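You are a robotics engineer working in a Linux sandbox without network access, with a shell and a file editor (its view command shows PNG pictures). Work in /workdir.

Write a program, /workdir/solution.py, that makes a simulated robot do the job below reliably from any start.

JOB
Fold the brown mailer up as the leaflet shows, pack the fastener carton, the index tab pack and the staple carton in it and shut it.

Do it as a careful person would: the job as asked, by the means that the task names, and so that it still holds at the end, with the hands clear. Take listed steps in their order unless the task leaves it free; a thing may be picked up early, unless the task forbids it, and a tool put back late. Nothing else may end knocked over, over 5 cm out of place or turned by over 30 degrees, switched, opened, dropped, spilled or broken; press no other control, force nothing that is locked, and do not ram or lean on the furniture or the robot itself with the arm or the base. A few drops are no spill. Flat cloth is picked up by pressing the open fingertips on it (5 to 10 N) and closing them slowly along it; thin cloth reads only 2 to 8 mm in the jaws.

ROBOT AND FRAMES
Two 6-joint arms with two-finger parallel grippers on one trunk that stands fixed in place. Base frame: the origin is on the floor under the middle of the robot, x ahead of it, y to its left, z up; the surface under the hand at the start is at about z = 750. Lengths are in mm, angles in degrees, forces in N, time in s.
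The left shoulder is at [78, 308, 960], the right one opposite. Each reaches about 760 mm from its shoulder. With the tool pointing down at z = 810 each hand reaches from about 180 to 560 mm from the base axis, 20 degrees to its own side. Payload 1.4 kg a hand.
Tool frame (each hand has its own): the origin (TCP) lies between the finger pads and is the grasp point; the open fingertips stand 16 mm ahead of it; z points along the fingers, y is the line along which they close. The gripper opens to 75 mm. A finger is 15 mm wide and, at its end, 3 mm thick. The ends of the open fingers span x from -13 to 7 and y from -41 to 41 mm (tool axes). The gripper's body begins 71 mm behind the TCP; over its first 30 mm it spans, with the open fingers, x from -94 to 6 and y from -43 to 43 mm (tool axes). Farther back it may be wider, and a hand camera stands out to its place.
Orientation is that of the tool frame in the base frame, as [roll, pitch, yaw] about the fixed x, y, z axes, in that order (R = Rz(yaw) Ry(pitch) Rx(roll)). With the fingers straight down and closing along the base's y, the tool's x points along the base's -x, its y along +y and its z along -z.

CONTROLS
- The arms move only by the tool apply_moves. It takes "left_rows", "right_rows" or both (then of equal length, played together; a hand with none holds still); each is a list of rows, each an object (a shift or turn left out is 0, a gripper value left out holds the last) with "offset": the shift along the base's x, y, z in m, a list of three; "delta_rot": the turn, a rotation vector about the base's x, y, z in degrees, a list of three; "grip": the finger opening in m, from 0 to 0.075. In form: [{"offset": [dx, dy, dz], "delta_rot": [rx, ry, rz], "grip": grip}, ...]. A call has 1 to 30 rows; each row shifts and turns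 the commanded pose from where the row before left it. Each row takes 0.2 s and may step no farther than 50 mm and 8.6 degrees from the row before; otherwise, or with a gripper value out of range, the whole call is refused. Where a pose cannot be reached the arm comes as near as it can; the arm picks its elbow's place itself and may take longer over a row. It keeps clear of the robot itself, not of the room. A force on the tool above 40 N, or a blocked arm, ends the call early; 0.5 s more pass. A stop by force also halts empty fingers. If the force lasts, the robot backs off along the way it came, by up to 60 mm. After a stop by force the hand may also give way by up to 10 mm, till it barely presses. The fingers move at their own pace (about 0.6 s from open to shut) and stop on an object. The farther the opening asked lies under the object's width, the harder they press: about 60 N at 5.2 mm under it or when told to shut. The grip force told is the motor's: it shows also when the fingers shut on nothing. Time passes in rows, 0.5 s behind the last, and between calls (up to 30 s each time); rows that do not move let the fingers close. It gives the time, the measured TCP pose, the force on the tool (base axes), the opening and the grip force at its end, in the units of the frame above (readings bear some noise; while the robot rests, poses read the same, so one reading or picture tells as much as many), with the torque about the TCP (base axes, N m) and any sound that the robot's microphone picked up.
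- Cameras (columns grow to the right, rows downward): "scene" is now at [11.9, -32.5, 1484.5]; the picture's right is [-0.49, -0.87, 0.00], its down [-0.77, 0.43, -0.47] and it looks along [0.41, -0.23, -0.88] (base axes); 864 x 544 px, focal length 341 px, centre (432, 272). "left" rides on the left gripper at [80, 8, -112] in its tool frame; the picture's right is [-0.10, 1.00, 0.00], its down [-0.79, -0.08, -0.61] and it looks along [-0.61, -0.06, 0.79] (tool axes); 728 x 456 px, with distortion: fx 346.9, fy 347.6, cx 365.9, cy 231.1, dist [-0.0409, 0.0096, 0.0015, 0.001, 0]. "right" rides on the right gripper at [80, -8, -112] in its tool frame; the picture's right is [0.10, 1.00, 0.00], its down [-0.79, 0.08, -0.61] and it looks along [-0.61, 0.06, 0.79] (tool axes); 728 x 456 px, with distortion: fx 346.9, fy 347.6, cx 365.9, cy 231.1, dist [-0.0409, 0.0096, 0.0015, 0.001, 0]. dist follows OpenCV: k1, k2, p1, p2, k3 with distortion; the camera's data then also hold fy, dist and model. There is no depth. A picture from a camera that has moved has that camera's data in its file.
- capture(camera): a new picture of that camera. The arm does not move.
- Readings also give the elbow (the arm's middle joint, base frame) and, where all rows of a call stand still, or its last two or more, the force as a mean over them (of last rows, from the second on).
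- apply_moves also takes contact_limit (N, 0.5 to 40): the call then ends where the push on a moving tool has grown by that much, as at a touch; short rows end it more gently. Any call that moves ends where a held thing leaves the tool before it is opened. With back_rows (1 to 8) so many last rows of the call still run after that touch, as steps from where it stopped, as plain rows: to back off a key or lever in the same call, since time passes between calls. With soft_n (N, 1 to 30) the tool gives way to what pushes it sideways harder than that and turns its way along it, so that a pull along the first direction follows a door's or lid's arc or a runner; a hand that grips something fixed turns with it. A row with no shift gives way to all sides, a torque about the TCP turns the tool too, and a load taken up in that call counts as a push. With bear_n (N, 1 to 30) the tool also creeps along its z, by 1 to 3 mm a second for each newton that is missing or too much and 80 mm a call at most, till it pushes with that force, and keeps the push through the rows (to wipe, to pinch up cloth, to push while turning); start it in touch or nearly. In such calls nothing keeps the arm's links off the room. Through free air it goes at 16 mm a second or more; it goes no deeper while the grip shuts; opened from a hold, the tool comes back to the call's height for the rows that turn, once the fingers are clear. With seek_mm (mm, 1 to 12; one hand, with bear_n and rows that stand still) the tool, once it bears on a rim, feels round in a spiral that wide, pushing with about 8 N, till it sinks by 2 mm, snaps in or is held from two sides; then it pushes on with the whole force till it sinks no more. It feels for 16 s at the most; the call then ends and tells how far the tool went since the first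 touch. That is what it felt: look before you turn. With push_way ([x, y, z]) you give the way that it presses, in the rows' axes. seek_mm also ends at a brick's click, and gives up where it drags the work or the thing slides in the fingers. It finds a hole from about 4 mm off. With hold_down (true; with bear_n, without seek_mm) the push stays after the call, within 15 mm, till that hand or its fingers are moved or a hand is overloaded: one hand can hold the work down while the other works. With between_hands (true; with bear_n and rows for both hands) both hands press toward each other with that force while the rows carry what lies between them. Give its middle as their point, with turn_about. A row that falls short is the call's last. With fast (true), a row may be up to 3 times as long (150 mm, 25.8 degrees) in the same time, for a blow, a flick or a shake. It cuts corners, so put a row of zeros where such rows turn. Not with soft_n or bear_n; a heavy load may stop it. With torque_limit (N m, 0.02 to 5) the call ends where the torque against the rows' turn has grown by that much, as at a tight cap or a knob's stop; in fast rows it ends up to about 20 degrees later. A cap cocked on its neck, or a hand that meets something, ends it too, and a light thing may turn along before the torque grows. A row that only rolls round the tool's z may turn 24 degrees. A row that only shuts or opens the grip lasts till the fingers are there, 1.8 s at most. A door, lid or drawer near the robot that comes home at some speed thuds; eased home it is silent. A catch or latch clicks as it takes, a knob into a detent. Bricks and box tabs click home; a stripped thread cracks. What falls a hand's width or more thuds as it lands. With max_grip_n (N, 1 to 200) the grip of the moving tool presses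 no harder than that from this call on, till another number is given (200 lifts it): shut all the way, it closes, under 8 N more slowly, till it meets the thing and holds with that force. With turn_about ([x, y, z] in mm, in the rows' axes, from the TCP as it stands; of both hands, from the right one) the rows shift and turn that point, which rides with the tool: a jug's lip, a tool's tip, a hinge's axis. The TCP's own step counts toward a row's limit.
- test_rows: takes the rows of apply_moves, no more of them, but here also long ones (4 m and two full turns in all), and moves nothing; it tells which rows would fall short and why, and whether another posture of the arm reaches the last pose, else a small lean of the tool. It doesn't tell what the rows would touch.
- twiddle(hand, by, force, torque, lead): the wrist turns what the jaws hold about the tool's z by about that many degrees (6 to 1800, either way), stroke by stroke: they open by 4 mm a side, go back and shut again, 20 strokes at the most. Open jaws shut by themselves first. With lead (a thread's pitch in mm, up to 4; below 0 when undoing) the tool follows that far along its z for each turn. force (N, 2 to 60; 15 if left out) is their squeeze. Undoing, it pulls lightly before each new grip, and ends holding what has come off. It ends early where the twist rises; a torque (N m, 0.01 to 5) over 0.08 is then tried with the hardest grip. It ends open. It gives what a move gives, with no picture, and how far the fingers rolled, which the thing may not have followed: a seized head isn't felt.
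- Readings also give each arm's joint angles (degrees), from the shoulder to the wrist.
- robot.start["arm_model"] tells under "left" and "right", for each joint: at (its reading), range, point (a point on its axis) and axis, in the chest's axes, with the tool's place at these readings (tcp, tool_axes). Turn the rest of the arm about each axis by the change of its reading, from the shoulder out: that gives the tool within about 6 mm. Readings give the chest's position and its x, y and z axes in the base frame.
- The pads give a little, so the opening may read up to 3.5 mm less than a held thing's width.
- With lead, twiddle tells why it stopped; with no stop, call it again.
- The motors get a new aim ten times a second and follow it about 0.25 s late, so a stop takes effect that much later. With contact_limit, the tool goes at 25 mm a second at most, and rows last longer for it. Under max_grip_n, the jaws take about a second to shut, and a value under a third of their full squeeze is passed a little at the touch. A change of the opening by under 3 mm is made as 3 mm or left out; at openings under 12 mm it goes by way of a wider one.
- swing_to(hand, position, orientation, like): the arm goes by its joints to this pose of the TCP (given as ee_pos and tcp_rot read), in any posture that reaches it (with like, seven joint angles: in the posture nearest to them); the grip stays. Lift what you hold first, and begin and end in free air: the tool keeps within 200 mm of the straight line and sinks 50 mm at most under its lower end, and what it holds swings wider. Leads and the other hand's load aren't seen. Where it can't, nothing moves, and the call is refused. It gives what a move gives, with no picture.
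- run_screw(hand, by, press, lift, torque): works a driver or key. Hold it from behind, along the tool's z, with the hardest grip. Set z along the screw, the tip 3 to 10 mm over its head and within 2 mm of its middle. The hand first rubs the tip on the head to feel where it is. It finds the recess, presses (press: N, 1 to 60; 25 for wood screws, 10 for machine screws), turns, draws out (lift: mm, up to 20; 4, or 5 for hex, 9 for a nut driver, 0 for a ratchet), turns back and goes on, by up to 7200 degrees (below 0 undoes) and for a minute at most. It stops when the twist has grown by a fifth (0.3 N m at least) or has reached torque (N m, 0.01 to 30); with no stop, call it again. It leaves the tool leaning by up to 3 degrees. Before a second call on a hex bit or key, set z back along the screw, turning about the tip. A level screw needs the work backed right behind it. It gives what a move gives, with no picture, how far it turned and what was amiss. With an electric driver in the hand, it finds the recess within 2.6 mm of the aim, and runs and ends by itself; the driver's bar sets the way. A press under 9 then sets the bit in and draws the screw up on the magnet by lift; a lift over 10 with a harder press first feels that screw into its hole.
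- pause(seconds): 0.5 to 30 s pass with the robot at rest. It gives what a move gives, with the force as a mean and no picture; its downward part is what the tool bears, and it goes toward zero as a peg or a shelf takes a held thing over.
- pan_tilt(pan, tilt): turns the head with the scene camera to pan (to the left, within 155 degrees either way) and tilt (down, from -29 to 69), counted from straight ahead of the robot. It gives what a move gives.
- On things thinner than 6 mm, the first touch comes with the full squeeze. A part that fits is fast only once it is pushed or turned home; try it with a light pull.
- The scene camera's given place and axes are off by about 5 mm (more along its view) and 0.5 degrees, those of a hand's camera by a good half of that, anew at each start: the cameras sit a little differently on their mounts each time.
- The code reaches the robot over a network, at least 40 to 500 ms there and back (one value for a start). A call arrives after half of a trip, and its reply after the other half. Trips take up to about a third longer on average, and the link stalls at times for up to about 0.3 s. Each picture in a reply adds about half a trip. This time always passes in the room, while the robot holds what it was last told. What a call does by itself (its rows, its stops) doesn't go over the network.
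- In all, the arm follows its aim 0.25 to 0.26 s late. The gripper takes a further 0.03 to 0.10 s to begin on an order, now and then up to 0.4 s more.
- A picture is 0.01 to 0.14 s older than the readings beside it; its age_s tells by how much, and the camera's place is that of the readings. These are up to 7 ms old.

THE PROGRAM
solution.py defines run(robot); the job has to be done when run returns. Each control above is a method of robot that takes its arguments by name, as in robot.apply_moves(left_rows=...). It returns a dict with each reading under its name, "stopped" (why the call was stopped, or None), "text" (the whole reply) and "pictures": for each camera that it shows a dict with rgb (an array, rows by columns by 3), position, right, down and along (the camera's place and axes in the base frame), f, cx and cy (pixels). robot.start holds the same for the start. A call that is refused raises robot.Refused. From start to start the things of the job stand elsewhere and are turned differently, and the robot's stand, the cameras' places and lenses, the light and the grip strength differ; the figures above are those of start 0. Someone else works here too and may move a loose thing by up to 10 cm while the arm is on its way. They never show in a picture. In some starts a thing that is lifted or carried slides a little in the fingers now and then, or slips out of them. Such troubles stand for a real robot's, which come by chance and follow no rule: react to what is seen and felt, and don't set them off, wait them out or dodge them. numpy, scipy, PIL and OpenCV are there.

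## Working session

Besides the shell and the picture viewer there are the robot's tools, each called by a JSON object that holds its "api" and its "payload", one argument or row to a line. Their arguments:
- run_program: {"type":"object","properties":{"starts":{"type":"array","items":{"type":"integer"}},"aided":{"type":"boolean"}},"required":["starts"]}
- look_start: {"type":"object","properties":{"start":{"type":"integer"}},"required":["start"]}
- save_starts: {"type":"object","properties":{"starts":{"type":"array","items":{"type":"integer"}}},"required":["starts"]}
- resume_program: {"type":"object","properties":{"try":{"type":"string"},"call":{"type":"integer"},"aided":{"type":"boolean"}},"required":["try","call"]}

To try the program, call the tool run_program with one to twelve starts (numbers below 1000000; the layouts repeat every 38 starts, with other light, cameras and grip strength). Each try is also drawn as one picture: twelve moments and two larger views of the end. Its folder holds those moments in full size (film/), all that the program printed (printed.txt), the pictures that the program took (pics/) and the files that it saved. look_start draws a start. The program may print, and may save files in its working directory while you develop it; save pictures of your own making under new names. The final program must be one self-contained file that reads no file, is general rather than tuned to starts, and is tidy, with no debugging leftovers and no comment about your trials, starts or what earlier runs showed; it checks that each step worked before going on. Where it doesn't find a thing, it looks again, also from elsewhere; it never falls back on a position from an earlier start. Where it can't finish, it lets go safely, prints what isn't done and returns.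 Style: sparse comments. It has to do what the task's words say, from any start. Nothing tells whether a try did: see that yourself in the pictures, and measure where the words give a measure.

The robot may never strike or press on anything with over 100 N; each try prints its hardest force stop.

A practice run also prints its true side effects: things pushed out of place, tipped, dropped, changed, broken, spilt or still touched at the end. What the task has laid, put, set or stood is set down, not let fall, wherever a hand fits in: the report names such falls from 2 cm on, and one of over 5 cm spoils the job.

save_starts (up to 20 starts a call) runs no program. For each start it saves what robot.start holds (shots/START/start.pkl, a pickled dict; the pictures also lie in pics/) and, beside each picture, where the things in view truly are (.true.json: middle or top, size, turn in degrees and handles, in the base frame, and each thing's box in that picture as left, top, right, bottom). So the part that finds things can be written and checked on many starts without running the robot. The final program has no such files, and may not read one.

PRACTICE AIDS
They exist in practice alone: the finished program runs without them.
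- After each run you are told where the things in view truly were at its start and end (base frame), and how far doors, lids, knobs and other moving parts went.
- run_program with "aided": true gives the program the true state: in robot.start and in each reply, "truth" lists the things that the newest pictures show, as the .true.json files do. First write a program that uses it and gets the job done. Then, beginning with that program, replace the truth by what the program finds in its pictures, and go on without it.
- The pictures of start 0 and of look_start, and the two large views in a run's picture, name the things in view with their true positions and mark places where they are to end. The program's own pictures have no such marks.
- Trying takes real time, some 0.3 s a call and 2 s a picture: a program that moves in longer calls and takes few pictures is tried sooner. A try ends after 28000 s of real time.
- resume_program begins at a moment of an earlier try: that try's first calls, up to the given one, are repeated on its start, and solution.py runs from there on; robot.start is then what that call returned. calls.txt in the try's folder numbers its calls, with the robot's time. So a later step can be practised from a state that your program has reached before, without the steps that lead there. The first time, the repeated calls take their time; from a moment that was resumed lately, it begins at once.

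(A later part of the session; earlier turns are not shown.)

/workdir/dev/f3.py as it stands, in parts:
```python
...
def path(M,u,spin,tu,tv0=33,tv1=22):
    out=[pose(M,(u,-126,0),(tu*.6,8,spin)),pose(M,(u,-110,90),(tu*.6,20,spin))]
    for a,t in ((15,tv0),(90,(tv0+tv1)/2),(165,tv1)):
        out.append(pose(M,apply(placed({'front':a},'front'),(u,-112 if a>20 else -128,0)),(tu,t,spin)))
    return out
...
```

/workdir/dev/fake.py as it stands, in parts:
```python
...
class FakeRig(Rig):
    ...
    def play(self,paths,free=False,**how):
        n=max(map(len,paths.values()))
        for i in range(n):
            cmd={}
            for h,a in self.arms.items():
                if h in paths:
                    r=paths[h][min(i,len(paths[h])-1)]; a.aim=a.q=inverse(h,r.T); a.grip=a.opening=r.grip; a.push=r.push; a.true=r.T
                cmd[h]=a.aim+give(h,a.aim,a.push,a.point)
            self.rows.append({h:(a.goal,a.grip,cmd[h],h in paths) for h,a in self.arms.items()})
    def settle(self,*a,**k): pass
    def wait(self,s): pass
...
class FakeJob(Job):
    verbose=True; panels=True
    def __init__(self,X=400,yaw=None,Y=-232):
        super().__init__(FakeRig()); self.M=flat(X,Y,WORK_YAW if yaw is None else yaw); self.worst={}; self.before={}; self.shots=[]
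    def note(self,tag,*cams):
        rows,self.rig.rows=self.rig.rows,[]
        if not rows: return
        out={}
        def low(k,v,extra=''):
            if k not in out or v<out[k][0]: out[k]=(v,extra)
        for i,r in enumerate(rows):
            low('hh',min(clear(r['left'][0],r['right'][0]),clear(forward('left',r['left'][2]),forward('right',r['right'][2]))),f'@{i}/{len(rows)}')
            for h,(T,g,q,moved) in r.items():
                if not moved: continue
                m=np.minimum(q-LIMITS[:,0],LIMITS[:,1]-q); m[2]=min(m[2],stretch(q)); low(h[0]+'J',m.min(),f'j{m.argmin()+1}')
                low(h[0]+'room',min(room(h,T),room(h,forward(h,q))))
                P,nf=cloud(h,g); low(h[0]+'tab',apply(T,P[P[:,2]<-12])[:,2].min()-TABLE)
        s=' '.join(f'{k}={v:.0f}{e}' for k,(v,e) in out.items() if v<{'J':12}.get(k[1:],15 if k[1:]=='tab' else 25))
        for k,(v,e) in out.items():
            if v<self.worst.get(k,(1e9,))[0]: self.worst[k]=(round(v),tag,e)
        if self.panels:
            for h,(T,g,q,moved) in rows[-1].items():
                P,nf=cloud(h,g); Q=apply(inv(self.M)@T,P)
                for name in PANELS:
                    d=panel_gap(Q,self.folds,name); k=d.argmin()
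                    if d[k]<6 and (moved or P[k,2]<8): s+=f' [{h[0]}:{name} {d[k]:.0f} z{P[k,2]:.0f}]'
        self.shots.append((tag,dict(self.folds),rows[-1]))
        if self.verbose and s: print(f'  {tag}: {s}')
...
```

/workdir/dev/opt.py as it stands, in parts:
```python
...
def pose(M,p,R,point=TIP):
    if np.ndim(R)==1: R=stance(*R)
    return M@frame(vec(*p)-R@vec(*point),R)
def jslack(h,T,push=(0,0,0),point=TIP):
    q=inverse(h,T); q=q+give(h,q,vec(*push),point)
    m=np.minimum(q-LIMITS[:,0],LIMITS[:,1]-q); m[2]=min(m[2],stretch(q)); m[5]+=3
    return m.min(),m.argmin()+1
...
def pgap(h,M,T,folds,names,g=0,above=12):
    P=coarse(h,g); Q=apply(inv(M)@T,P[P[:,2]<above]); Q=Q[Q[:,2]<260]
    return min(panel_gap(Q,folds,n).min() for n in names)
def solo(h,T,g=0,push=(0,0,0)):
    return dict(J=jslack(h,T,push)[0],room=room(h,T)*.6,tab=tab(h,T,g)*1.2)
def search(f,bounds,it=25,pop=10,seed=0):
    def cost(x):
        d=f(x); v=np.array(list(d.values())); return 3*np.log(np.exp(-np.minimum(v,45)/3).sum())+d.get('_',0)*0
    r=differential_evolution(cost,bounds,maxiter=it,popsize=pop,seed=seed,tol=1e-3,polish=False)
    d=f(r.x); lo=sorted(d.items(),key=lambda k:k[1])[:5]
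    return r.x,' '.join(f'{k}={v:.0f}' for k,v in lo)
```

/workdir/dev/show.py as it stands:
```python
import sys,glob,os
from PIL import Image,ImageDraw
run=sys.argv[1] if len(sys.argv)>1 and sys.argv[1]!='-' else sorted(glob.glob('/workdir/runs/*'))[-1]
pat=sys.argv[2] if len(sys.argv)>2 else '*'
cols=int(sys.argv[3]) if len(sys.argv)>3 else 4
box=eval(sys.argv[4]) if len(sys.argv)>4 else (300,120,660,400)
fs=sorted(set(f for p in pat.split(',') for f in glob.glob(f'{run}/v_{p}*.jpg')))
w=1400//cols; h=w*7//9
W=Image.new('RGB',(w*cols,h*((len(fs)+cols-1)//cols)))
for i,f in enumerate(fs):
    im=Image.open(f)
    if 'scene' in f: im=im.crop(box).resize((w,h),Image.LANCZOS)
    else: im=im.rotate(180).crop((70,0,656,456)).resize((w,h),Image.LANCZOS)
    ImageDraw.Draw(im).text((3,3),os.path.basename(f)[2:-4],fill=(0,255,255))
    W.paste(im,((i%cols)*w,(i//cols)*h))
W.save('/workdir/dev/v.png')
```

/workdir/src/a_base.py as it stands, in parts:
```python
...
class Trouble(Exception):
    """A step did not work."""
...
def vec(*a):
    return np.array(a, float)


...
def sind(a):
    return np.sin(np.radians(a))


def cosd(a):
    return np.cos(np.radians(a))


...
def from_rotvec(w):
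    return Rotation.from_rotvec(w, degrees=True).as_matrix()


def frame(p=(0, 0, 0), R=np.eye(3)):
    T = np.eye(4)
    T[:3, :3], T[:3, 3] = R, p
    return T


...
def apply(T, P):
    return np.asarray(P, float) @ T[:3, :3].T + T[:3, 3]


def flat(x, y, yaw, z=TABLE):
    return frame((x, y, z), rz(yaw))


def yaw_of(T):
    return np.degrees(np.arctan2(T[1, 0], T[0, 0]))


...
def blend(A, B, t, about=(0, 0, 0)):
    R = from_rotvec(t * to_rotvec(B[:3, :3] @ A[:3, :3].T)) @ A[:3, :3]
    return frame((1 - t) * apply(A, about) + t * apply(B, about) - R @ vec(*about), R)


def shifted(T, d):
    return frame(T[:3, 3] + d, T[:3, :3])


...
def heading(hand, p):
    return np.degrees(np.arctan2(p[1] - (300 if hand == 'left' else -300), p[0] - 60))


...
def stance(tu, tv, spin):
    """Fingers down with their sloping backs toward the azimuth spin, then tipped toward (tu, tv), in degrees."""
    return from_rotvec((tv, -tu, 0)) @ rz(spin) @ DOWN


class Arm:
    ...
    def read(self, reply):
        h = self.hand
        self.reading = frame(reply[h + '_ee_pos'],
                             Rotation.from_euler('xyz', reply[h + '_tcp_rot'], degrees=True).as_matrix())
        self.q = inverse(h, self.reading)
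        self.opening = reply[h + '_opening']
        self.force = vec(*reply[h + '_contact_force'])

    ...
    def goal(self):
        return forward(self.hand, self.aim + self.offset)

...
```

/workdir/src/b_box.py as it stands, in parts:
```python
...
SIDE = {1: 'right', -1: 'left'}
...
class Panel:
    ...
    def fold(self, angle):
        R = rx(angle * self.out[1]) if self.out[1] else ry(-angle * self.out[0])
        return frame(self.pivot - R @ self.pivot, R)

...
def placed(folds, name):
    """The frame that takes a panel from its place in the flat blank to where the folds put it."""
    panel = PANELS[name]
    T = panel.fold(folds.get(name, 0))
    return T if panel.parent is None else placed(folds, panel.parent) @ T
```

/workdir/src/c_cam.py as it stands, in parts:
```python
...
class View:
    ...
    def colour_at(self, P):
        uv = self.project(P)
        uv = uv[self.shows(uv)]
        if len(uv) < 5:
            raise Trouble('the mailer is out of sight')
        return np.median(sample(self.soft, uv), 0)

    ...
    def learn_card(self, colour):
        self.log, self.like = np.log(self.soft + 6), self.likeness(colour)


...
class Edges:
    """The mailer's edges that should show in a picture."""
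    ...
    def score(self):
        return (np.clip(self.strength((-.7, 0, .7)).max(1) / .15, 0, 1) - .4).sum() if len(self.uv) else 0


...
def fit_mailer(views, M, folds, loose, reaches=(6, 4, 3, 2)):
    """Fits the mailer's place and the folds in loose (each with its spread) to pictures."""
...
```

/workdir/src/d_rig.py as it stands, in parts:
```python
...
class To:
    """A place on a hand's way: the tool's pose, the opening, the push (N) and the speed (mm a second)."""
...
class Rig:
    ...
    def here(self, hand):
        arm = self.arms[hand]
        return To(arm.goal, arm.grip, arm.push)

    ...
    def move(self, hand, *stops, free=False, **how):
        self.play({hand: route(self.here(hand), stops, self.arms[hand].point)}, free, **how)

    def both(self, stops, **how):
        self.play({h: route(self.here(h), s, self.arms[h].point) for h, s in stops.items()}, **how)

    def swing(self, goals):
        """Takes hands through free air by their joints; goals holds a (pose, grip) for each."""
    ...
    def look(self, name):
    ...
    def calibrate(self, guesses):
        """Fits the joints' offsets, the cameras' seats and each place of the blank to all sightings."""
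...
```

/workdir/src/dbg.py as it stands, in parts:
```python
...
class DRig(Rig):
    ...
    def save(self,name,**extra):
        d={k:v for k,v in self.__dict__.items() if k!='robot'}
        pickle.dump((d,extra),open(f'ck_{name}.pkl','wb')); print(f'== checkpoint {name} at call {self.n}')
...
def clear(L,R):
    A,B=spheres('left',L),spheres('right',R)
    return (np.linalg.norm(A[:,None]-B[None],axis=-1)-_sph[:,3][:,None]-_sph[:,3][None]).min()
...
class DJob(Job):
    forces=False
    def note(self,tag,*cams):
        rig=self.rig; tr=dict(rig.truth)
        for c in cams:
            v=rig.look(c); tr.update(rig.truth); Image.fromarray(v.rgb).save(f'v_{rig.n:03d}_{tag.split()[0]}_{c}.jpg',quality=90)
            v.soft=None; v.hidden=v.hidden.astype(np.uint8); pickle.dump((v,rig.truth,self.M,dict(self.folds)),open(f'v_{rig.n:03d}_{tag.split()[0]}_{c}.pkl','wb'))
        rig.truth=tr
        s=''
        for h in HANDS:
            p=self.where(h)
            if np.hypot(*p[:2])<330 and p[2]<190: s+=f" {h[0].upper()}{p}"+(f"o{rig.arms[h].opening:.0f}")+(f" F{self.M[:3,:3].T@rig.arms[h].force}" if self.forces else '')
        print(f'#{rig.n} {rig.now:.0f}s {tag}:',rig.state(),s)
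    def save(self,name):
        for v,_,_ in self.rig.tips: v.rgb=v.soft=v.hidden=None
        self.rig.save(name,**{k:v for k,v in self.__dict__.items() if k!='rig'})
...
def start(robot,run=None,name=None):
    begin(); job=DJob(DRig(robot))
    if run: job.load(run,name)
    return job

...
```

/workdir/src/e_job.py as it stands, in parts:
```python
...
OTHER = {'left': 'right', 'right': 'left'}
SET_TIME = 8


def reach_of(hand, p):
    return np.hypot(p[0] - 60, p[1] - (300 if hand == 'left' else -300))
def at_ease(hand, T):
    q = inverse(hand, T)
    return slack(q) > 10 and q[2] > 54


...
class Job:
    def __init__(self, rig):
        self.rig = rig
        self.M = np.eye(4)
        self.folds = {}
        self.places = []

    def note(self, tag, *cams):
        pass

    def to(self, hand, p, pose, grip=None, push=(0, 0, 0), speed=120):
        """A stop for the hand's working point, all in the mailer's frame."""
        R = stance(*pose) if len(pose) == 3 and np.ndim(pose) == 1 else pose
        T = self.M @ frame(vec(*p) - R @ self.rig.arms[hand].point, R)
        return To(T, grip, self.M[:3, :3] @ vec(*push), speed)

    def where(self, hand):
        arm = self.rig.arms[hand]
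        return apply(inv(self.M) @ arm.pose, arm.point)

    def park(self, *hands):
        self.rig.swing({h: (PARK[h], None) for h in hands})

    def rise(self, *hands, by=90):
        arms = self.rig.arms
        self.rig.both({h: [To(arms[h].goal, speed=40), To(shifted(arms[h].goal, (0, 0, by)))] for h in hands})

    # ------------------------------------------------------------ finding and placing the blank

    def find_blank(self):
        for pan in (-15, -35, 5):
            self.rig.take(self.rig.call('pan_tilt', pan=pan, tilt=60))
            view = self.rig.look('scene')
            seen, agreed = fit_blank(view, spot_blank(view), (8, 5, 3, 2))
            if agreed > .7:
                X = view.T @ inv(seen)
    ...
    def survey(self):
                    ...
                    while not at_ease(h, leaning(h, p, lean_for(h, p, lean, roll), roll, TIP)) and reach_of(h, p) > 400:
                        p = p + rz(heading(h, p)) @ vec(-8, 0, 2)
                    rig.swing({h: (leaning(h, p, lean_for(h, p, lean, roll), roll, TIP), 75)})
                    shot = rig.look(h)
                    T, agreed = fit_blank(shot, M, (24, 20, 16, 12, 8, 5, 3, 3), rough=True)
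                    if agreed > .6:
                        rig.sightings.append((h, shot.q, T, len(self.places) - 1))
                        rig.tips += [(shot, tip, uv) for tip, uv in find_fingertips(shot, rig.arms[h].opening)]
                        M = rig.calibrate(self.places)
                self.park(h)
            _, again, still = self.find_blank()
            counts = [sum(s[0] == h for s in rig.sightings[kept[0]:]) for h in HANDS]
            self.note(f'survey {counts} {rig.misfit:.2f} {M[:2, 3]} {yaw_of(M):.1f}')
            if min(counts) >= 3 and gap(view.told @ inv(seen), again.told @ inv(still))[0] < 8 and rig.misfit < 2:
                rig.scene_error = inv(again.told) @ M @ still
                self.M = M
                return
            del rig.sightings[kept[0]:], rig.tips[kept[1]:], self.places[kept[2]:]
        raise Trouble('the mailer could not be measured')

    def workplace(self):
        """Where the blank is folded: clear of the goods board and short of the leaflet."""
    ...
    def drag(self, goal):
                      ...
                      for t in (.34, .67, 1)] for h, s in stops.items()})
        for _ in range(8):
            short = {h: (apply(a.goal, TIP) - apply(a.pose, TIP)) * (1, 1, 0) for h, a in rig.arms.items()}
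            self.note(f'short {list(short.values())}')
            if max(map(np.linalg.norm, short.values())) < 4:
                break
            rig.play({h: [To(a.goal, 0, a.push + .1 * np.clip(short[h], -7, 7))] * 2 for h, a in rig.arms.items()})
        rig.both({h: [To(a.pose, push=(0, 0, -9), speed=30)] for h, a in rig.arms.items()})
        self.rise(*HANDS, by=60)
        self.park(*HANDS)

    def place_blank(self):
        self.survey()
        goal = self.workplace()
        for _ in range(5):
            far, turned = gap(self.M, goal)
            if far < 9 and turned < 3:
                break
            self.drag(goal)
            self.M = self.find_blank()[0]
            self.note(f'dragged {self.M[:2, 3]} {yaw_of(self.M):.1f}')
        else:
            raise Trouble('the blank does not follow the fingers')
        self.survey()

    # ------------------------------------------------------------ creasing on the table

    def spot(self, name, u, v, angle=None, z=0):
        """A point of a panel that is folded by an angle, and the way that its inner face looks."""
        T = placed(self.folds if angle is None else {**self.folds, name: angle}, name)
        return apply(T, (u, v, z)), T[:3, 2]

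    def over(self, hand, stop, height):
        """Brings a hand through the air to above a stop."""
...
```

```bash
cd /workdir; dev/o
```

```text
#76 190s hold left: M=411,-229,752 -50 t0   L[-31.   79.5 -10.8]o0
(-8, 8, 0) 7 1 -- B=-0.0 v1.6 z1.7 s32.8 | OK B=10.0 v1.7 z1.7 s3.2 | OK B=10.4 v1.7 z1.7 s3.2 | OK B=10.4 v2.0 z1.6 s3.4
(6, 7, -6) 7 1 OK B=11.3 v2.4 z1.2 s3.8 | OK B=10.5 v2.7 z1.6 s4.1 | OK B=10.8 v2.7 z1.3 s4.4 | OK B=11.2 v3.0 z1.0 s4.6
(6, 7, -6) 7 3 OK B=10.8 v3.4 z1.0 s4.5 | OK B=10.9 v3.7 z1.0 s5.3 | OK B=11.0 v4.2 z1.1 s5.5 | OK B=10.9 v5.1 z1.1 s6.5
(6, 7, -6) 5 3 OK B=11.1 v3.8 z0.9 s5.0 | OK B=11.3 v4.0 z0.8 s5.7 | OK B=11.4 v-6.5 z0.9 s5.0 | OK B=11.2 v4.4 z0.9 s5.7
(0, 7, 0) 7 3 OK B=11.0 v4.5 z1.0 s5.7 | OK B=10.8 v5.3 z1.0 s6.4 | OK B=11.1 v5.0 z1.0 s6.3 | OK B=11.2 v5.7 z0.9 s7.0
(-8, 8, 6) 7 3 OK B=10.7 v4.3 z1.3 s5.9 | OK B=10.8 v4.6 z1.2 s6.3 | OK B=10.9 v4.5 z1.3 s6.2 | OK B=10.9 v5.8 z1.2 s7.3
(6, 14, -6) 7 3 OK B=11.6 v5.8 z1.7 s6.9 | -- B=-0.0 v-5.8 z1.4 s21.7 | OK B=11.3 v6.7 z1.9 s7.9 | -- B=0.0 v-5.8 z1.4 s20.6
(5, 4, -6) 7 3 OK B=11.1 v7.1 z0.8 s8.2 | OK B=11.0 v8.0 z0.5 s9.3 | OK B=11.0 v7.0 z0.9 s8.7 | OK B=10.7 v7.9 z0.6 s9.6
#348 620s end: M=419,-233,752 -46 t0 F=0.3  L[-27.9  82.8  -9.5]o0 R[  63.5 -135.    14.5]o70
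```

```bash
cd /workdir; cat >> src/b_box.py <<'E'


def astride(heading, flip=1):
    """Jaws on both faces of a flat panel, the fingers pointing along it."""
    z, y = vec(cosd(heading), sind(heading), 0), vec(0, 0, flip)
    return np.c_[np.cross(y, z), y, z]
E
cd dev; cat > f4.py <<'E'
from opt import *
def grasp(M,folds,name,u,v,az,flip=1): return M@placed(folds,name)@frame(vec(u,v,1.35)-astride(az,flip)@vec(2,0,16),astride(az,flip))
for yaw in (-80,-90):
  Ms=[flat(X,-232,yaw) for X in (365,395)]
  for s,h,o in ((-1,'left','right'),(1,'right','left')):
    name=SIDE[s]+' front ear'
    def f(x):
        u,lean,tu0,tv0,sp0,tu1,tv1,sp1=x; d={}
        for M in Ms:
            H=grasp(M,{'front':92},'front',u,-102,90-lean); e={'h'+k:v for k,v in solo(o,H,0,(0,0,-10)).items()}
            e['hup']=jslack(o,shifted(H,(0,0,45)))[0]
            for i,a in enumerate((-50,30,100,165)):
                t=(a+50)/215; folds={'front':92,name:a}
                T=pose(M,apply(placed(folds,name),(s*130,-95,-3)),(tu0+(tu1-tu0)*t,tv0+(tv1-tv0)*t,sp0+(sp1-sp0)*t))
                e.update({k+str(i):v for k,v in solo(h,T).items()}); e[f'hh{i}']=clear(H,T)*.6 if o=='left' else clear(T,H)*.6
                if i in (0,2): e[f'up{i}']=jslack(h,shifted(T,(0,0,55)))[0]
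                if i and M is Ms[0]: e[f'p{i}']=25+3*pgap(h,M,T,folds,[name,'front'],0,0)
            for k in e: d[k]=min(e[k],d.get(k,99))
        return d
    sp=(-60,60) if s>0 else (40,150)
    print(yaw,h,*search(f,[(-s*65,-s*35)[::s],(-30,35),(-35,35),(-20,35),sp,(-35,35),(-25,25),sp],it=16,pop=6))
E
time python3 f4.py
```

```text
-80 left [ 53.9 -21.7  29.2 -19.4 109.9  34.2  -2.1 103.7] hup=31 room3=33 p1=33 up2=34 J0=37
-80 right [-63.4  33.8 -22.1  19.6  -1.9 -17.9  -2.1  59.3] hup=31 up2=31 hh3=32 p3=33 room0=38
-90 left [ 56.2  -7.3  31.7  -6.9 113.7  34.4   3.5 111.9] up2=32 room0=34 p3=34 J2=36 hh3=36
-90 right [-63.6  34.  -16.5  -2.1  12.  -21.8  -0.5  59.5] hup=28 up2=30 p1=31 p3=32 up0=34
real	0m30.333s
user	0m30.318s
sys	0m0.068s
```

```bash
cd /workdir/dev; cat > f5.py <<'E'
from opt import *
PT=lambda s: vec(6,-20*s*-1,16)
for yaw in (-85,):
  Ms=[flat(X,-232,yaw+e) for X,e in ((362,-3),(395,3))]
  for s,h,o in ((-1,'left','right'),(1,'right','left')):
    name=SIDE[s]+' back ear'
    F={'front':92,'left front ear':95,'right front ear':-30,'left back ear':97 if s>0 else 0}
    def f(x):
        u,v,tu,tv,sp,pv,tv0,tu1,tv1=x; d={}
        for M in Ms:
            H=pose(M,(u,v,2.7),(tu,tv,sp)); e={'h'+k:v for k,v in solo(o,H,0,(0,0,-20)).items()}
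            e['hup']=jslack(o,shifted(H,(0,0,80)))[0]
            if M is Ms[0]: e['hp']=1.5*pgap(o,M,H,F,['front','left front ear']+['left back ear']*(s>0))
            R=stance(-s*6,pv,90-s*6); pt=vec(6,20*np.sign(R[0,1]*s),16)
            poses=[pose(M,(s*143,82,0),R,pt),pose(M,(s*143,82,75),R,pt),pose(M,(s*140,82,5),(-s*30,tv0,90),pt),pose(M,(s*90,82,40),(-s*(30+tu1)/2,(tv0+tv1)/2,90),pt),pose(M,(s*53,82,12),(-s*tu1,tv1,90),pt)]
            for i,T in enumerate(poses):
                e.update({k+str(i):v for k,v in solo(h,T,40).items()}); e[f'hh{i}']=clear(H,T)*.6 if o=='left' else clear(T,H)*.6
            for k in e: d[k]=min(e[k],d.get(k,99))
        return d
    print(yaw,h,*search(f,[(-20,60) if s<0 else (-50,20),(75,105),(-30,38),(-25,30),(-30,200),(6,28),(0,28),(10,35),(0,28)],it=20,pop=6))
E
time python3 f5.py
```

```text
-85 left [ 37.8  84.1 -23.2  26.1  33.5  28.   14.2  34.7  27.6] J1=12 J0=19 htab=23 hh4=26 J4=29
-85 right [-31.8  79.2  36.9  22.2  -5.   12.5  14.9  31.4  21.8] hh4=11 hp=15 hup=16 htab=25 hJ=25
real	0m19.291s
user	0m19.306s
sys	0m0.036s
```

```bash
cd /workdir/dev; python3 - <<'E'
s=open('f5.py').read()
s=s.replace("'left back ear':97 if s>0 else 0}","'right back ear':97 if s<0 else 0}").replace("['left back ear']*(s>0)","['right back ear']*(s<0)").replace("(s*143,82,75)","(s*143,82,38)").replace("(-20,60) if s<0 else (-50,20),(75,105)","(-20,60) if s<0 else (-68,20),(72,100)")
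open('f5.py','w').write(s)
E
time python3 f5.py
```

```text
-85 left [24.1 99.4 -7.9  3.6 56.8 27.7 20.6 34.4 27.1] J1=16 J0=18 hh4=20 hp=21 hup=22
-85 right [-66.3  81.6  36.7  23.5   6.9  12.   15.1  33.   15. ] htab=25 hup=29 tab2=30 hh4=32 J2=32
real	0m19.473s
user	0m19.452s
sys	0m0.071s
```

```bash
cd /workdir; python3 - <<'E'
s=open('src/e_job.py').read()
a=s.index("    # ------------------------------------------------------------ creasing on the table")
s=s[:a]+'''    # ------------------------------------------------------------ hands on the card

    def locate(self, camera='scene', **loose):
        view = self.rig.look(camera)
        view.learn_card(self.colours[camera])
        loose = {'place': 6, **{k.replace('_', ' '): v for k, v in loose.items()}}
        self.M, self.folds, support = fit_mailer([view], self.M, self.folds, loose)
        self.note(f'located {self.M[:2, 3]} {yaw_of(self.M):.1f} ' + ' '.join(f'{k}={self.folds[k]:.1f}' for k in loose if k in PANELS)
                  + f' {np.sum(list(support.values()), 0)}')

    def spot(self, name, u, v, angle=None, z=0):
        """A point of a panel that is folded by an angle, and the way that its inner face looks."""
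        T = placed(self.folds if angle is None else {**self.folds, name: angle}, name)
        return apply(T, (u, v, z)), T[:3, 2]

    def aloft(self, hand, T, height):
        """A pose raised till the fingertips are that high, and leant as far as the arm needs."""
        tip = apply(T, TIP)
        T = shifted(T, (0, 0, max(TABLE + height - tip[2], 0)))
        tip, axis = apply(T, TIP), rz(heading(hand, tip)) @ vec(0, -1, 0)
        poses = [frame(tip - R @ TIP, R) for R in (from_rotvec(a * axis) @ T[:3, :3] for a in range(0, 30, 3))]
        return next((P for P in poses if at_ease(hand, P)), poses[-1])

    def rise(self, *hands, height=CLEAR):
        arms = self.rig.arms
        self.rig.both({h: [To(arms[h].goal, speed=40), To(self.aloft(h, arms[h].goal, height))] for h in hands})

    def over(self, hand, stop, height=CLEAR):
        """Brings a hand through the air to above a stop."""
        if apply(self.rig.arms[hand].goal, TIP)[2] < TABLE + height - 3:
            self.rise(hand, height=height)
        self.rig.swing({hand: (self.aloft(hand, stop.T, height), stop.grip)})

    def hold(self, hand, u, v, pose, force=20):
        """Pins the card to the table with a shut hand."""
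        self.rig.arms[hand].point = TIP
        self.over(hand, self.to(hand, (u, v, 0), pose, 0))
        self.rig.move(hand, self.to(hand, (u, v, 22), pose), self.to(hand, (u, v, CARD), pose, speed=25),
                      self.to(hand, (u, v, CARD), pose, push=(0, 0, -force), speed=25))
        self.folds['base'] = 0
        self.note(f'hold {hand}')

    def pinch(self, hand, name, u, v, R, opening=36, depth=25):
        """Takes a panel by its faces, the fingertips at (u, v) of it."""
        rig = self.rig
        rig.arms[hand].point = MIDDLE
        T = placed(self.folds, name)
        p, R = apply(T, (u, v, CARD / 2)), T[:3, :3] @ R
        before = self.to(hand, p - (depth + 12) * R[:, 2], R, opening)
        self.over(hand, before)
        rig.move(hand, before, self.to(hand, p, R, speed=60))
        rig.settle(hand)
        rig.move(hand, *[self.to(hand, p, R, g, speed=40) for g in (14, 8, 0, 0, 0, 0)])
        self.note(f'pinched {name}')
        if not .5 < rig.arms[hand].opening < 5:
            raise Trouble(f'the {name} is not between the fingers')

    def carry(self, hand, name, M, press=3, **folds):
        """Moves the mailer, and changes folds, by the panel that a hand has pinched."""
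        arm = self.rig.arms[hand]
        grasp = inv(self.M @ placed(self.folds, name)) @ arm.goal
        stops = []
        for t in np.linspace(0, 1, 7)[1:]:
            now = {**self.folds, **{k: self.folds.get(k, 0) * (1 - t) + a * t for k, a in folds.items()}}
            stops.append(To(blend(self.M, M, t) @ placed(now, name) @ grasp, push=(0, 0, -press * (not now['base'])), speed=60))
        self.rig.move(hand, *stops)
        self.M, self.folds = M, now

    def let_go(self, hand, opening=24):
        T = self.rig.arms[hand].goal
        self.rig.move(hand, To(T, speed=30), *[To(T, opening)] * 3, To(shifted(T, -35 * T[:3, 2]), speed=70))
        self.rise(hand)

    def peel(self, hand, panel, edge, pose, force, angle):
        """Raises a panel off the table by the friction of a fingertip that presses on its cut edge."""
        rig, out, edge = self.rig, panel.out, vec(*edge, 0)
        R = stance(*pose)
        rig.arms[hand].point = vec(6, 20 * np.sign(R[:, 1] @ out), 16)
        lever = (edge - panel.pivot) @ out
        pin = rig.here(OTHER[hand])
        braced = To(pin.T, push=pin.push + self.M[:3, :3] @ (.6 * force * out), speed=10)

        def tipped(a):
            return from_rotvec(a * np.cross((0, 0, 1), out)) @ R

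        def pressing(a, speed):
            T = panel.fold(a)
            push = T[:3, :3] @ (-force * out + (0, 0, min(a / 7, 1.4)))
            return self.to(hand, apply(T, edge), tipped(a / 2), push=push, speed=speed)

        self.over(hand, self.to(hand, edge + 8 * out, R, 40))
        for _ in range(4):
            rig.move(hand, self.to(hand, edge + 8 * out + (0, 0, 8), R, speed=90))
            rig.settle(hand)
            rig.move(hand, self.to(hand, edge + 7 * out, R, push=(0, 0, -2), speed=18),
                     self.to(hand, edge, R, push=(0, 0, -2), speed=18))
            rig.both({hand: [self.to(hand, edge, R, push=-force * out + (0, 0, -2), speed=10)], OTHER[hand]: [braced]})
            self.note('edge')
            rig.move(hand, pressing(0, 5), pressing(250 / lever, 6), pressing(600 / lever, 12), pressing(14, 40))
            slid = (edge - apply(inv(panel.fold(14)), self.where(hand))) @ out
            if slid < 12:
                rig.move(hand, *[pressing(a, lever / 3) for a in np.linspace(14, angle, 5)[1:]])
            self.note(f'peeled {slid:.1f}', 'scene')
            rig.both({hand: [To(rig.arms[hand].goal, speed=12)], OTHER[hand]: [To(pin.T, push=pin.push, speed=12)]})
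            rig.move(hand, self.to(hand, edge + 9 * out + (0, 0, 10), tipped(17), speed=50))
            if slid < 12:
                return
            force += .7
        raise Trouble('the card does not come off the table')

    def sweep(self, hand, name, u, v, angles, pose, moment, z=0, speed=50):
        """Takes a fingertip round a panel's hinge, pushing on its outer face; pose depends on the angle."""
        lever = (vec(u, v, 0) - PANELS[name].pivot) @ PANELS[name].out
        stops = []
        for a, share in angles:
            p, inward = self.spot(name, u, v, a, z)
            stops.append(self.to(hand, p, pose(a), push=share * moment / lever * inward, speed=speed))
        self.rig.move(hand, *stops)

    def crease(self, hand, name, u, v, start, pose, moment, most=163, last=1, z=0):
        """Folds a panel nearly flat and holds it there, so that it springs back to about a right angle."""
        self.sweep(hand, name, u, v, [(a, np.interp(a, (most - 30, most), (1, last))) for a in np.linspace(start, most, 12)],
                   pose, moment, z)
        self.folds[name] = most
        self.rig.wait(SET_TIME)
        self.note(f'flat {name}', 'scene')
        self.sweep(hand, name, u, v, [(most - 15, .8), (130, .5), (110, .2), (90, 0), (78, 0)], pose, moment, z)
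        self.folds[name] = 93
        self.rise(hand)
        self.note(f'set {name}', 'scene', hand)

    # ------------------------------------------------------------ the steps

    def crease_front_wall(self):
        """Peels the whole front half up about the back wall's crease to get a finger under the front wall."""
        rig, u = self.rig, 52
        self.hold('left', -20, 85, (34, 10, 70), 22)
        self.peel('right', PANELS['base'], (u, -126.2), (6, 6, -6), 6, 32)
        self.note('let go', 'scene')

        def pose(a):
            return stance(-14, np.interp(a, (20, 150), (35, 20)), 0)

        rig.move('right', self.to('right', (u, -131, 4), pose(20), speed=30), self.to('right', (u, -116, 4), pose(20), speed=20))
        self.rise('left', height=40)
        spot, pin = (-35, 35), (26, 7, 80)
        rig.move('left', self.to('left', (*spot, 40), pin), self.to('left', (*spot, 15), pin, speed=40),
                 self.to('left', (*spot, CARD), pin, speed=15), self.to('left', (*spot, CARD), pin, push=(0, 0, -24), speed=25))
        self.folds.update(front=15, back=8)
        self.note('pinned', 'scene')
        self.crease('right', 'front', u, -114, 10, pose, 150, 156, 5)
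        self.rise('left')
        self.folds.update({'base': 8, 'left front ear': -25, 'right front ear': -25})

    def crease_front_ear(self, s):
        hand, name = SIDE[s], SIDE[s] + ' front ear'

        def pose(a):
            return stance(-20, 8, np.interp(a, (-50, 165), (0, 55))) if s > 0 else stance(30, 0, 108)

        self.rig.arms[hand].point = MIDDLE
        first = self.to(hand, self.spot(name, s * 130, -95, -62, -4)[0], pose(-62), 0)
        self.over(hand, first)
        self.rig.move(hand, first)
        self.crease(hand, name, s * 130, -95, -45, pose, 55, z=-4)

    def crease_back_ear(self, s):
        hand, name, v = SIDE[s], SIDE[s] + ' back ear', 82
        self.hold(OTHER[hand], *((-62, 82, (35, 22, 10)) if s > 0 else (26, 95, (-8, 5, 57))))
        self.folds.update(base=3, back=3)
        self.locate(base=5, back=5, front=4)
        self.peel(hand, PANELS[name], (s * 143.3, v), (-6, 12, 84) if s > 0 else (6, 27, 96), 5, 40)
        self.folds[name] = 16

        def pose(a):
            return stance(-s * 31, 15 if s > 0 else 23, 90)

        self.rig.move(hand, self.to(hand, (s * 148, v, 5), pose(20), speed=30), self.to(hand, (s * 137, v, 5), pose(20), speed=20))
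        self.note('wedged')
        self.crease(hand, name, s * 128, v, 20, pose, 55)
        self.rise(OTHER[hand])

    def crease_ears(self):
        self.park(*HANDS)
        self.locate(base=6, back=6, front=8)
        self.pinch('right', 'front', 50, -102, astride(100))
        self.carry('right', 'front', self.M, base=0)
        self.carry('right', 'front', flat(*self.home, EAR_YAW))
        self.rig.move('right', To(self.rig.arms['right'].goal, push=(0, 0, -10), speed=25))
        self.locate(back=6, front=4)
        self.crease_front_ear(-1)
        self.let_go('right')
        self.crease_back_ear(1)
        self.crease_back_ear(-1)
        self.park(*HANDS)
        self.locate(base=6, back=6, front=8)


WORK_YAW = -52
EAR_YAW = -85
'''
s=s.replace("SET_TIME = 8\n","SET_TIME = 8\nCLEAR = 100\nMIDDLE = vec(2, 0, 16)\n")
a=s.index("    def rise(self, *hands, by=90)"); b=s.index("    # ------------------------------------------------------------ finding")
s=s[:a]+s[b:]
s=s.replace("self.rise(*HANDS, by=60)","self.rise(*HANDS)")
s=s.replace("        self.places = []\n","        self.places = []\n        self.colours = {}\n        self.home = None\n")
s=s.replace("        goal = self.workplace()\n","        goal = self.workplace()\n        self.home = goal[:2, 3]\n")
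s=s.replace("                        M = rig.calibrate(self.places)\n","                        M = rig.calibrate(self.places)\n                        self.colours[h] = shot.colour_at(apply(M, BLANK_FACE))\n")
s=s.replace("                self.M = M\n                return","                self.M = M\n                self.colours['scene'] = again.colour_at(apply(again.T @ inv(still), BLANK_FACE))\n                return")
open('src/e_job.py','w').write(s)
s=open('dev/fake.py').read()
s=s.replace("    def note(self,tag,*cams):","    def locate(self,*a,**k): pass\n    def note(self,tag,*cams):").replace("self.worst={};","self.home=(X,Y); self.worst={};")
s=s.replace("a.grip=a.opening=r.grip;","a.grip=r.grip; a.opening=max(r.grip,2);")
s=s.replace("if d[k]<6 and (moved or P[k,2]<8)","if d[k]<6 and P[k,2]<(12 if d[k]>-1.2 and not self.tips else 99) and (moved or P[k,2]<8)").replace("verbose=True;","verbose=True; tips=False;").replace("(12 if d[k]>-1.2 and not self.tips else 99)","(99 if self.tips else 12)")
open('dev/fake.py','w').write(s)
E
cat > dev/f1.py <<'E'
from fake import *
for X,e in ((398,3),(360,-3)):
    print('==',X); j=FakeJob(X,WORK_YAW+e); j.panels=X>380
    j.crease_front_wall(); j.crease_ears(); j.note('end')
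E
cd dev; python3 f1.py; cd ..; cat > solution.py <<'E'
import sys; sys.path.insert(0,'/workdir/src')
from dbg import *
def run(robot):
    job=start(robot,'030_start38','placed'); job.home=(388,-232)
    job.colours={'scene':job.rig.look('scene').colour_at(apply(job.M,BLANK_FACE))}
    job.crease_front_wall(); job.save('front'); job.crease_ears(); job.note('done','scene'); job.save('ears')
E
```

```text
== 398
  pinned: rtab=14 [r:front 2 z-1] [r:right front ear 6 z-9]
  pinched front:  [r:right front ear 1 z-13]
  flat left front ear:  [l:front 5 z-29] [r:front -1 z-13] [r:right front ear 1 z-13]
  set left front ear:  [r:front -1 z-13] [r:right front ear 1 z-13]
  wedged:  [r:right back ear 0 z8]
  hold right: hh=-3@23/38
  edge: hh=20@30/31
  peeled 0.0: hh=23@0/17
  wedged:  [l:left back ear 0 z8]
  flat left back ear: hh=21@12/13 [l:front 5 z-104]
  set left back ear: hh=23@0/12
== 360
  let go: rroom=17
  pinned: rroom=13 rtab=14 lroom=20
  hold right: hh=-3@24/39
  edge: hh=19@30/31
  peeled -0.0: hh=18@0/17
  flat left back ear: hh=22@12/13
  set left back ear: hh=23@0/12
```

```bash
cd /workdir; python3 - <<'E'
s=open('src/e_job.py').read()
s=s.replace("self.pinch('right', 'front', 50, -102, astride(100))","self.pinch('right', 'front', 32, -102, astride(100))")
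s=s.replace("""        self.rise(OTHER[hand])

""","""        self.rise(OTHER[hand])
        self.park(*HANDS)

""")
s=s.replace("""        self.let_go('right')
        self.crease_back_ear(1)
        self.crease_back_ear(-1)
        self.park(*HANDS)
""","""        self.let_go('right')
        self.park(*HANDS)
        self.crease_back_ear(1)
        self.crease_back_ear(-1)
""")
s=s.replace("(26, 95, (-8, 5, 57))","(30, 95, (-10, 5, 57))")
open('src/e_job.py','w').write(s)
E
cd dev; python3 f1.py
```

```text
== 398
  pinned: rtab=14 [r:front 2 z-1] [r:right front ear 6 z-9]
  pinched front:  [r:front -1 z3]
  flat left front ear:  [l:front 5 z-29] [r:front -1 z-5]
  set left front ear:  [r:front -1 z-5]
  wedged:  [r:right back ear 0 z8]
  wedged:  [l:left back ear 0 z8]
  flat left back ear: hh=21@12/13 [l:front 5 z-104]
  set left back ear: hh=23@0/12
== 360
  let go: rroom=17
  pinned: rroom=13 rtab=14 lroom=20
  peeled -0.0: hh=24@0/17
  flat left back ear: hh=21@12/13
  set left back ear: hh=23@0/12
```

{"api": "resume_program", "payload": {
  "try": "030_start38",
  "call": 74,
  "aided": true
}}

```text
start 38: the program crashed; ended at 263 s after 33 calls; force stops 0; side effects: none; picture: runs/036_start38/film.png
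truly, at the start (base frame, mm): brown mailer middle [455.0, -299.0, 751.0], turned -12.0 degrees; fastener carton middle [379.0, 147.0, 766.0], turned -94.0 degrees; brown mailer inside top [456.0, -295.0, 753.0], turned -12.0 degrees; index tab pack middle [464.0, 147.0, 766.0], turned -90.0 degrees; staple carton middle [549.0, 147.0, 766.0], turned -87.0 degrees; brown mailer left outer wall middle [330.0, -272.0, 751.0], turned to -0.0 degrees (shut 90.0, open 0.0); brown mailer left wall top middle [293.0, -264.0, 751.0], turned to -0.0 degrees (shut 90.0, open 0.0); brown mailer left back ear middle [362.0, -186.0, 751.0], turned to 0.0 degrees (shut 90.0, open 0.0); brown mailer left inner wall middle [257.0, -255.0, 751.0], turned to -0.0 degrees (shut 90.0, open 0.0); brown mailer left front ear middle [323.0, -363.0, 751.0], turned to -0.0 degrees (shut 90.0, open 0.0); brown mailer left lid wing middle [390.0, -98.0, 751.0], turned to 0.0 degrees (shut 90.0, open 0.0); brown mailer back wall middle [475.0, -209.0, 751.0], turned to -0.0 degrees (shut 90.0, open 0.0); brown mailer front wall middle [435.0, -389.0, 751.0], turned to 0.0 degrees (shut 90.0, open 0.0); brown mailer lid middle [495.0, -121.0, 751.0], turned to 0.0 degrees (shut 90.0, open 0.0); brown mailer right back ear middle [588.0, -236.0, 751.0], turned to 0.0 degrees (shut 90.0, open 0.0); brown mailer right outer wall middle [580.0, -327.0, 751.0], turned to -0.0 degrees (shut 90.0, open 0.0)
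truly, at the end (base frame, mm): brown mailer middle [423.0, -228.0, 751.0], turned -46.0 degrees; fastener carton middle [379.0, 147.0, 766.0], turned -94.0 degrees; brown mailer inside top [426.0, -225.0, 753.0], turned -46.0 degrees; index tab pack middle [464.0, 147.0, 766.0], turned -90.0 degrees; staple carton middle [549.0, 147.0, 766.0], turned -87.0 degrees; brown mailer front wall middle [357.0, -292.0, 752.0], turned to 0.1 degrees (shut 90.0, open 0.0); brown mailer right front ear middle [438.0, -374.0, 752.0], turned to -0.0 degrees (shut 90.0, open 0.0); brown mailer right outer wall middle [512.0, -320.0, 752.0], turned to 0.0 degrees (shut 90.0, open 0.0); brown mailer right wall top middle [538.0, -348.0, 752.0], turned to -0.1 degrees (shut 90.0, open 0.0); brown mailer back wall middle [490.0, -164.0, 752.0], turned to 0.0 degrees (shut 90.0, open 0.0); brown mailer left front ear middle [278.0, -207.0, 752.0], turned to 0.1 degrees (shut 90.0, open 0.0); brown mailer right back ear middle [569.0, -249.0, 752.0], turned to 0.0 degrees (shut 90.0, open 0.0); brown mailer left outer wall middle [335.0, -136.0, 752.0], turned to 0.0 degrees (shut 90.0, open 0.0); brown mailer right inner wall middle [564.0, -375.0, 752.0], turned to 0.0 degrees (shut 90.0, open 0.0); brown mailer left wall top middle [308.0, -108.0, 752.0], turned to -0.0 degrees (shut 90.0, open 0.0); brown mailer left back ear middle [408.0, -82.0, 752.0], turned to 0.0 degrees (shut 90.0, open 0.0)
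truly, parts that move: brown mailer left outer wall turns from 90 (shut) to 0 (open) degrees: -0 at the start, -0 to 2.1 on the way, 0 at the end; brown mailer left wall top turns from 90 (shut) to 0 (open) degrees: -0 at the start, -0 to -0 on the way, -0 at the end; brown mailer left back ear turns from 90 (shut) to 0 (open) degrees: 0 at the start, 0 to 0 on the way, 0 at the end; brown mailer left inner wall turns from 90 (shut) to 0 (open) degrees: -0 at the start, -0 to -0 on the way, -0 at the end; brown mailer left front ear turns from 90 (shut) to 0 (open) degrees: -0 at the start, -0 to 0.1 on the way, 0.1 at the end; brown mailer left lid wing turns from 90 (shut) to 0 (open) degrees: 0 at the start, 0 to 0.1 on the way, 0.1 at the end; brown mailer back wall turns from 90 (shut) to 0 (open) degrees: -0 at the start, -0 to 11.3 on the way, 0 at the end; brown mailer front wall turns from 90 (shut) to 0 (open) degrees: 0 at the start, -0.5 to 5.1 on the way, 0.1 at the end
Traceback (most recent call last):
  File "solution.py", line 6, in run
    job.crease_front_wall(); job.save('front'); job.crease_ears(); job.note('done','scene'); job.save('ears')
                                                ~~~~~~~~~~~~~~~^^
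  File "/workdir/src/e_job.py", line 350, in crease_ears
    self.pinch('right', 'front', 32, -102, astride(100))
    ~~~~~~~~~~^^^^^^^^^^^^^^^^^^^^^^^^^^^^^^^^^^^^^^^^^^
  File "/workdir/src/e_job.py", line 219, in pinch
    raise Trouble(f'the {name} is not between the fingers')
a_base.Trouble: the front is not between the fingers
```

```bash
cd /workdir; dev/o; python3 dev/show.py - '*flat*scene,*set*,*done' 4
```

```text
#77 191s hold left: M=411,-229,752 -50 t0   L[-29.7  78.6  -8.9]o0
#82 200s edge: M=411,-229,752 -50 t0   L[-29.7  74.  -10.3]o0 R[  51.5 -124.8    0.8]o40
#85 206s peeled 2.9: M=411,-229,752 -50 t0 F=-0.5  L[-29.6  74.  -10.2]o0 R[ 61.3 -76.8 105.5]o40
#88 211s let go: M=411,-229,752 -50 t0 F=-0.5  L[-30.1  79.4 -11. ]o0 R[  49.6 -136.7    9.3]o40
#92 222s pinned: M=423,-228,751 -46 t0   L[-45.9  32.6 -13.6]o0 R[  57.5 -114.6    4.9]o40
#95 237s flat front: M=423,-228,751 -46 t0   L[-45.8  32.5 -13.6]o0 R[68.4  7.9  5.5]o40
#99 242s set front: M=423,-228,751 -46 t0   L[-45.9  32.3 -13.6]o0 R[ 55.6 -68.1  90.2]o40
== checkpoint front at call 100
#102 252s located [ 411.8 -232. ] -47.1 base=1.1 back=1.4 front=88.6 [293 389]: M=423,-228,751 -46 t0  
#107 263s pinched front: M=423,-228,751 -46 t0   R[ 32.1 -57.   48.4]o0
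  File "solution.py", line 6, in run
    job.crease_front_wall(); job.save('front'); job.crease_ears(); job.note('done','scene'); job.save('ears')
                                                ~~~~~~~~~~~~~~~^^
  File "/workdir/src/e_job.py", line 350, in crease_ears
    self.pinch('right', 'front', 32, -102, astride(100))
    ~~~~~~~~~~^^^^^^^^^^^^^^^^^^^^^^^^^^^^^^^^^^^^^^^^^^
  File "/workdir/src/e_job.py", line 219, in pinch
    raise Trouble(f'the {name} is not between the fingers')
```

View /workdir/dev/v.png

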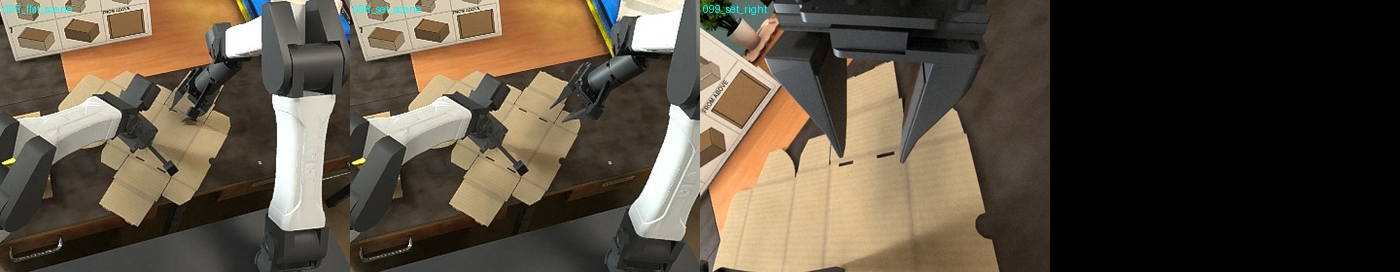

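```bash
cd /workdir; python3 - <<'E'
s=open('src/e_job.py').read()
a=s.index("    def locate(self"); b=s.index("    def spot(self")
s=s[:a]+'''    def locate(self, loose=(), unsure=(), camera='scene'):
        """Measures the mailer's place and some folds; those in unsure may lie anywhere."""
        view = self.rig.look(camera)
        view.learn_card(self.colours[camera])
        loose = {'place': 8, **{name: 6 for name in loose}}
        M, folds, support = fit_mailer([view], self.M, self.folds, loose, (8, 6, 4, 3, 2))
        for name in unsure:
            folds[name] = max(range(-40, 125, 3), key=lambda a: Edges(view, M, {**folds, name: a}).score())
            loose[name] = 3
        if unsure:
            M, folds, support = fit_mailer([view], M, folds, loose, (3, 2, 2))
        self.M, self.folds = M, folds
        self.note(f'located {self.M[:2, 3]} {yaw_of(self.M):.1f} ' + ' '.join(f'{k}={self.folds[k]:.1f}({support[k][0]}/{support[k][1]})' for k in loose if k in PANELS)
                  + f' {np.sum(list(support.values()), 0)}')

'''+s[b:]
a=s.index("    def peel(self"); b=s.index("    def sweep(self")
s=s[:a]+'''    def peel(self, hand, name, edge, pose, force, angle):
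        """Raises a panel off the table by the friction of a fingertip that presses on its cut edge."""
        rig, panel, edge, R = self.rig, PANELS[name], vec(*edge, 0), stance(*pose)
        out, lever = panel.out, (edge - panel.pivot) @ panel.out
        rig.arms[hand].point = vec(6, 20 * np.sign(R[:, 1] @ out), 16)
        pin = rig.here(OTHER[hand])

        def braced(share):
            return To(pin.T, push=pin.push + self.M[:3, :3] @ (share * force * out), speed=10)

        def tipped(a):
            return from_rotvec(a * np.cross((0, 0, 1), out)) @ R

        def pressing(a, speed):
            T = panel.fold(a)
            push = T[:3, :3] @ (-force * np.interp(a, (0, 9), (.7, 1)) * out + (0, 0, min(a / 7, 1.4)))
            return self.to(hand, apply(T, edge), tipped(a / 2), push=push, speed=speed)

        self.over(hand, self.to(hand, edge + 8 * out, R, 40))
        for _ in range(3):
            rig.move(hand, self.to(hand, edge + 8 * out + (0, 0, 8), R, speed=90))
            rig.settle(hand)
            rig.move(hand, self.to(hand, edge + 7 * out, R, push=(0, 0, -2), speed=18),
                     self.to(hand, edge, R, push=(0, 0, -2), speed=18))
            rig.both({hand: [self.to(hand, edge, R, push=-.7 * force * out + (0, 0, -2), speed=10)], OTHER[hand]: [braced(.6)]})
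            rig.move(hand, pressing(0, 5), pressing(250 / lever, 6), pressing(600 / lever, 12),
                     *[pressing(a, lever / 4.5) for a in np.linspace(600 / lever, angle, 7)[1:]])
            slid = (edge - apply(inv(panel.fold(angle)), self.where(hand))) @ out
            self.note(f'peeled {slid:.1f}', 'scene')
            rig.both({hand: [To(rig.arms[hand].goal, speed=12)], OTHER[hand]: [braced(0)]})
            rig.move(hand, self.to(hand, edge + 9 * out + (0, 0, 10), tipped(17), speed=50))
            if slid < 1.8 * force:
                return
            force *= 1.12
        raise Trouble('the card does not come off the table')

'''+s[b:]
s=s.replace("self.peel('right', PANELS['base'], (u, -126.2), (6, 6, -6), 6, 32)","self.peel('right', 'base', (u, -126.2), (6, 6, -6), 10, 33)")
s=s.replace("self.peel(hand, PANELS[name], (s * 143.3, v), (-6, 12, 84) if s > 0 else (6, 27, 96), 5, 40)","self.peel(hand, name, (s * 143.3, v), (-6, 12, 84) if s > 0 else (6, 27, 96), 8, 40)")
s=s.replace("self.locate(base=5, back=5, front=4)","self.locate(('base', 'back', 'front'))")
s=s.replace("        self.locate(base=6, back=6, front=8)\n        self.pinch","        self.locate(('base', 'back'), ('front', 'left front ear', 'right front ear'))\n        self.pinch")
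s=s.replace("self.locate(back=6, front=4)","self.locate(('back', 'front'))")
s=s.replace("self.locate(base=6, back=6, front=8)","self.locate(('base', 'back', 'front'), ('left front ear', 'left back ear', 'right back ear'))")
open('src/e_job.py','w').write(s)
E
```

```text
(no output)
```

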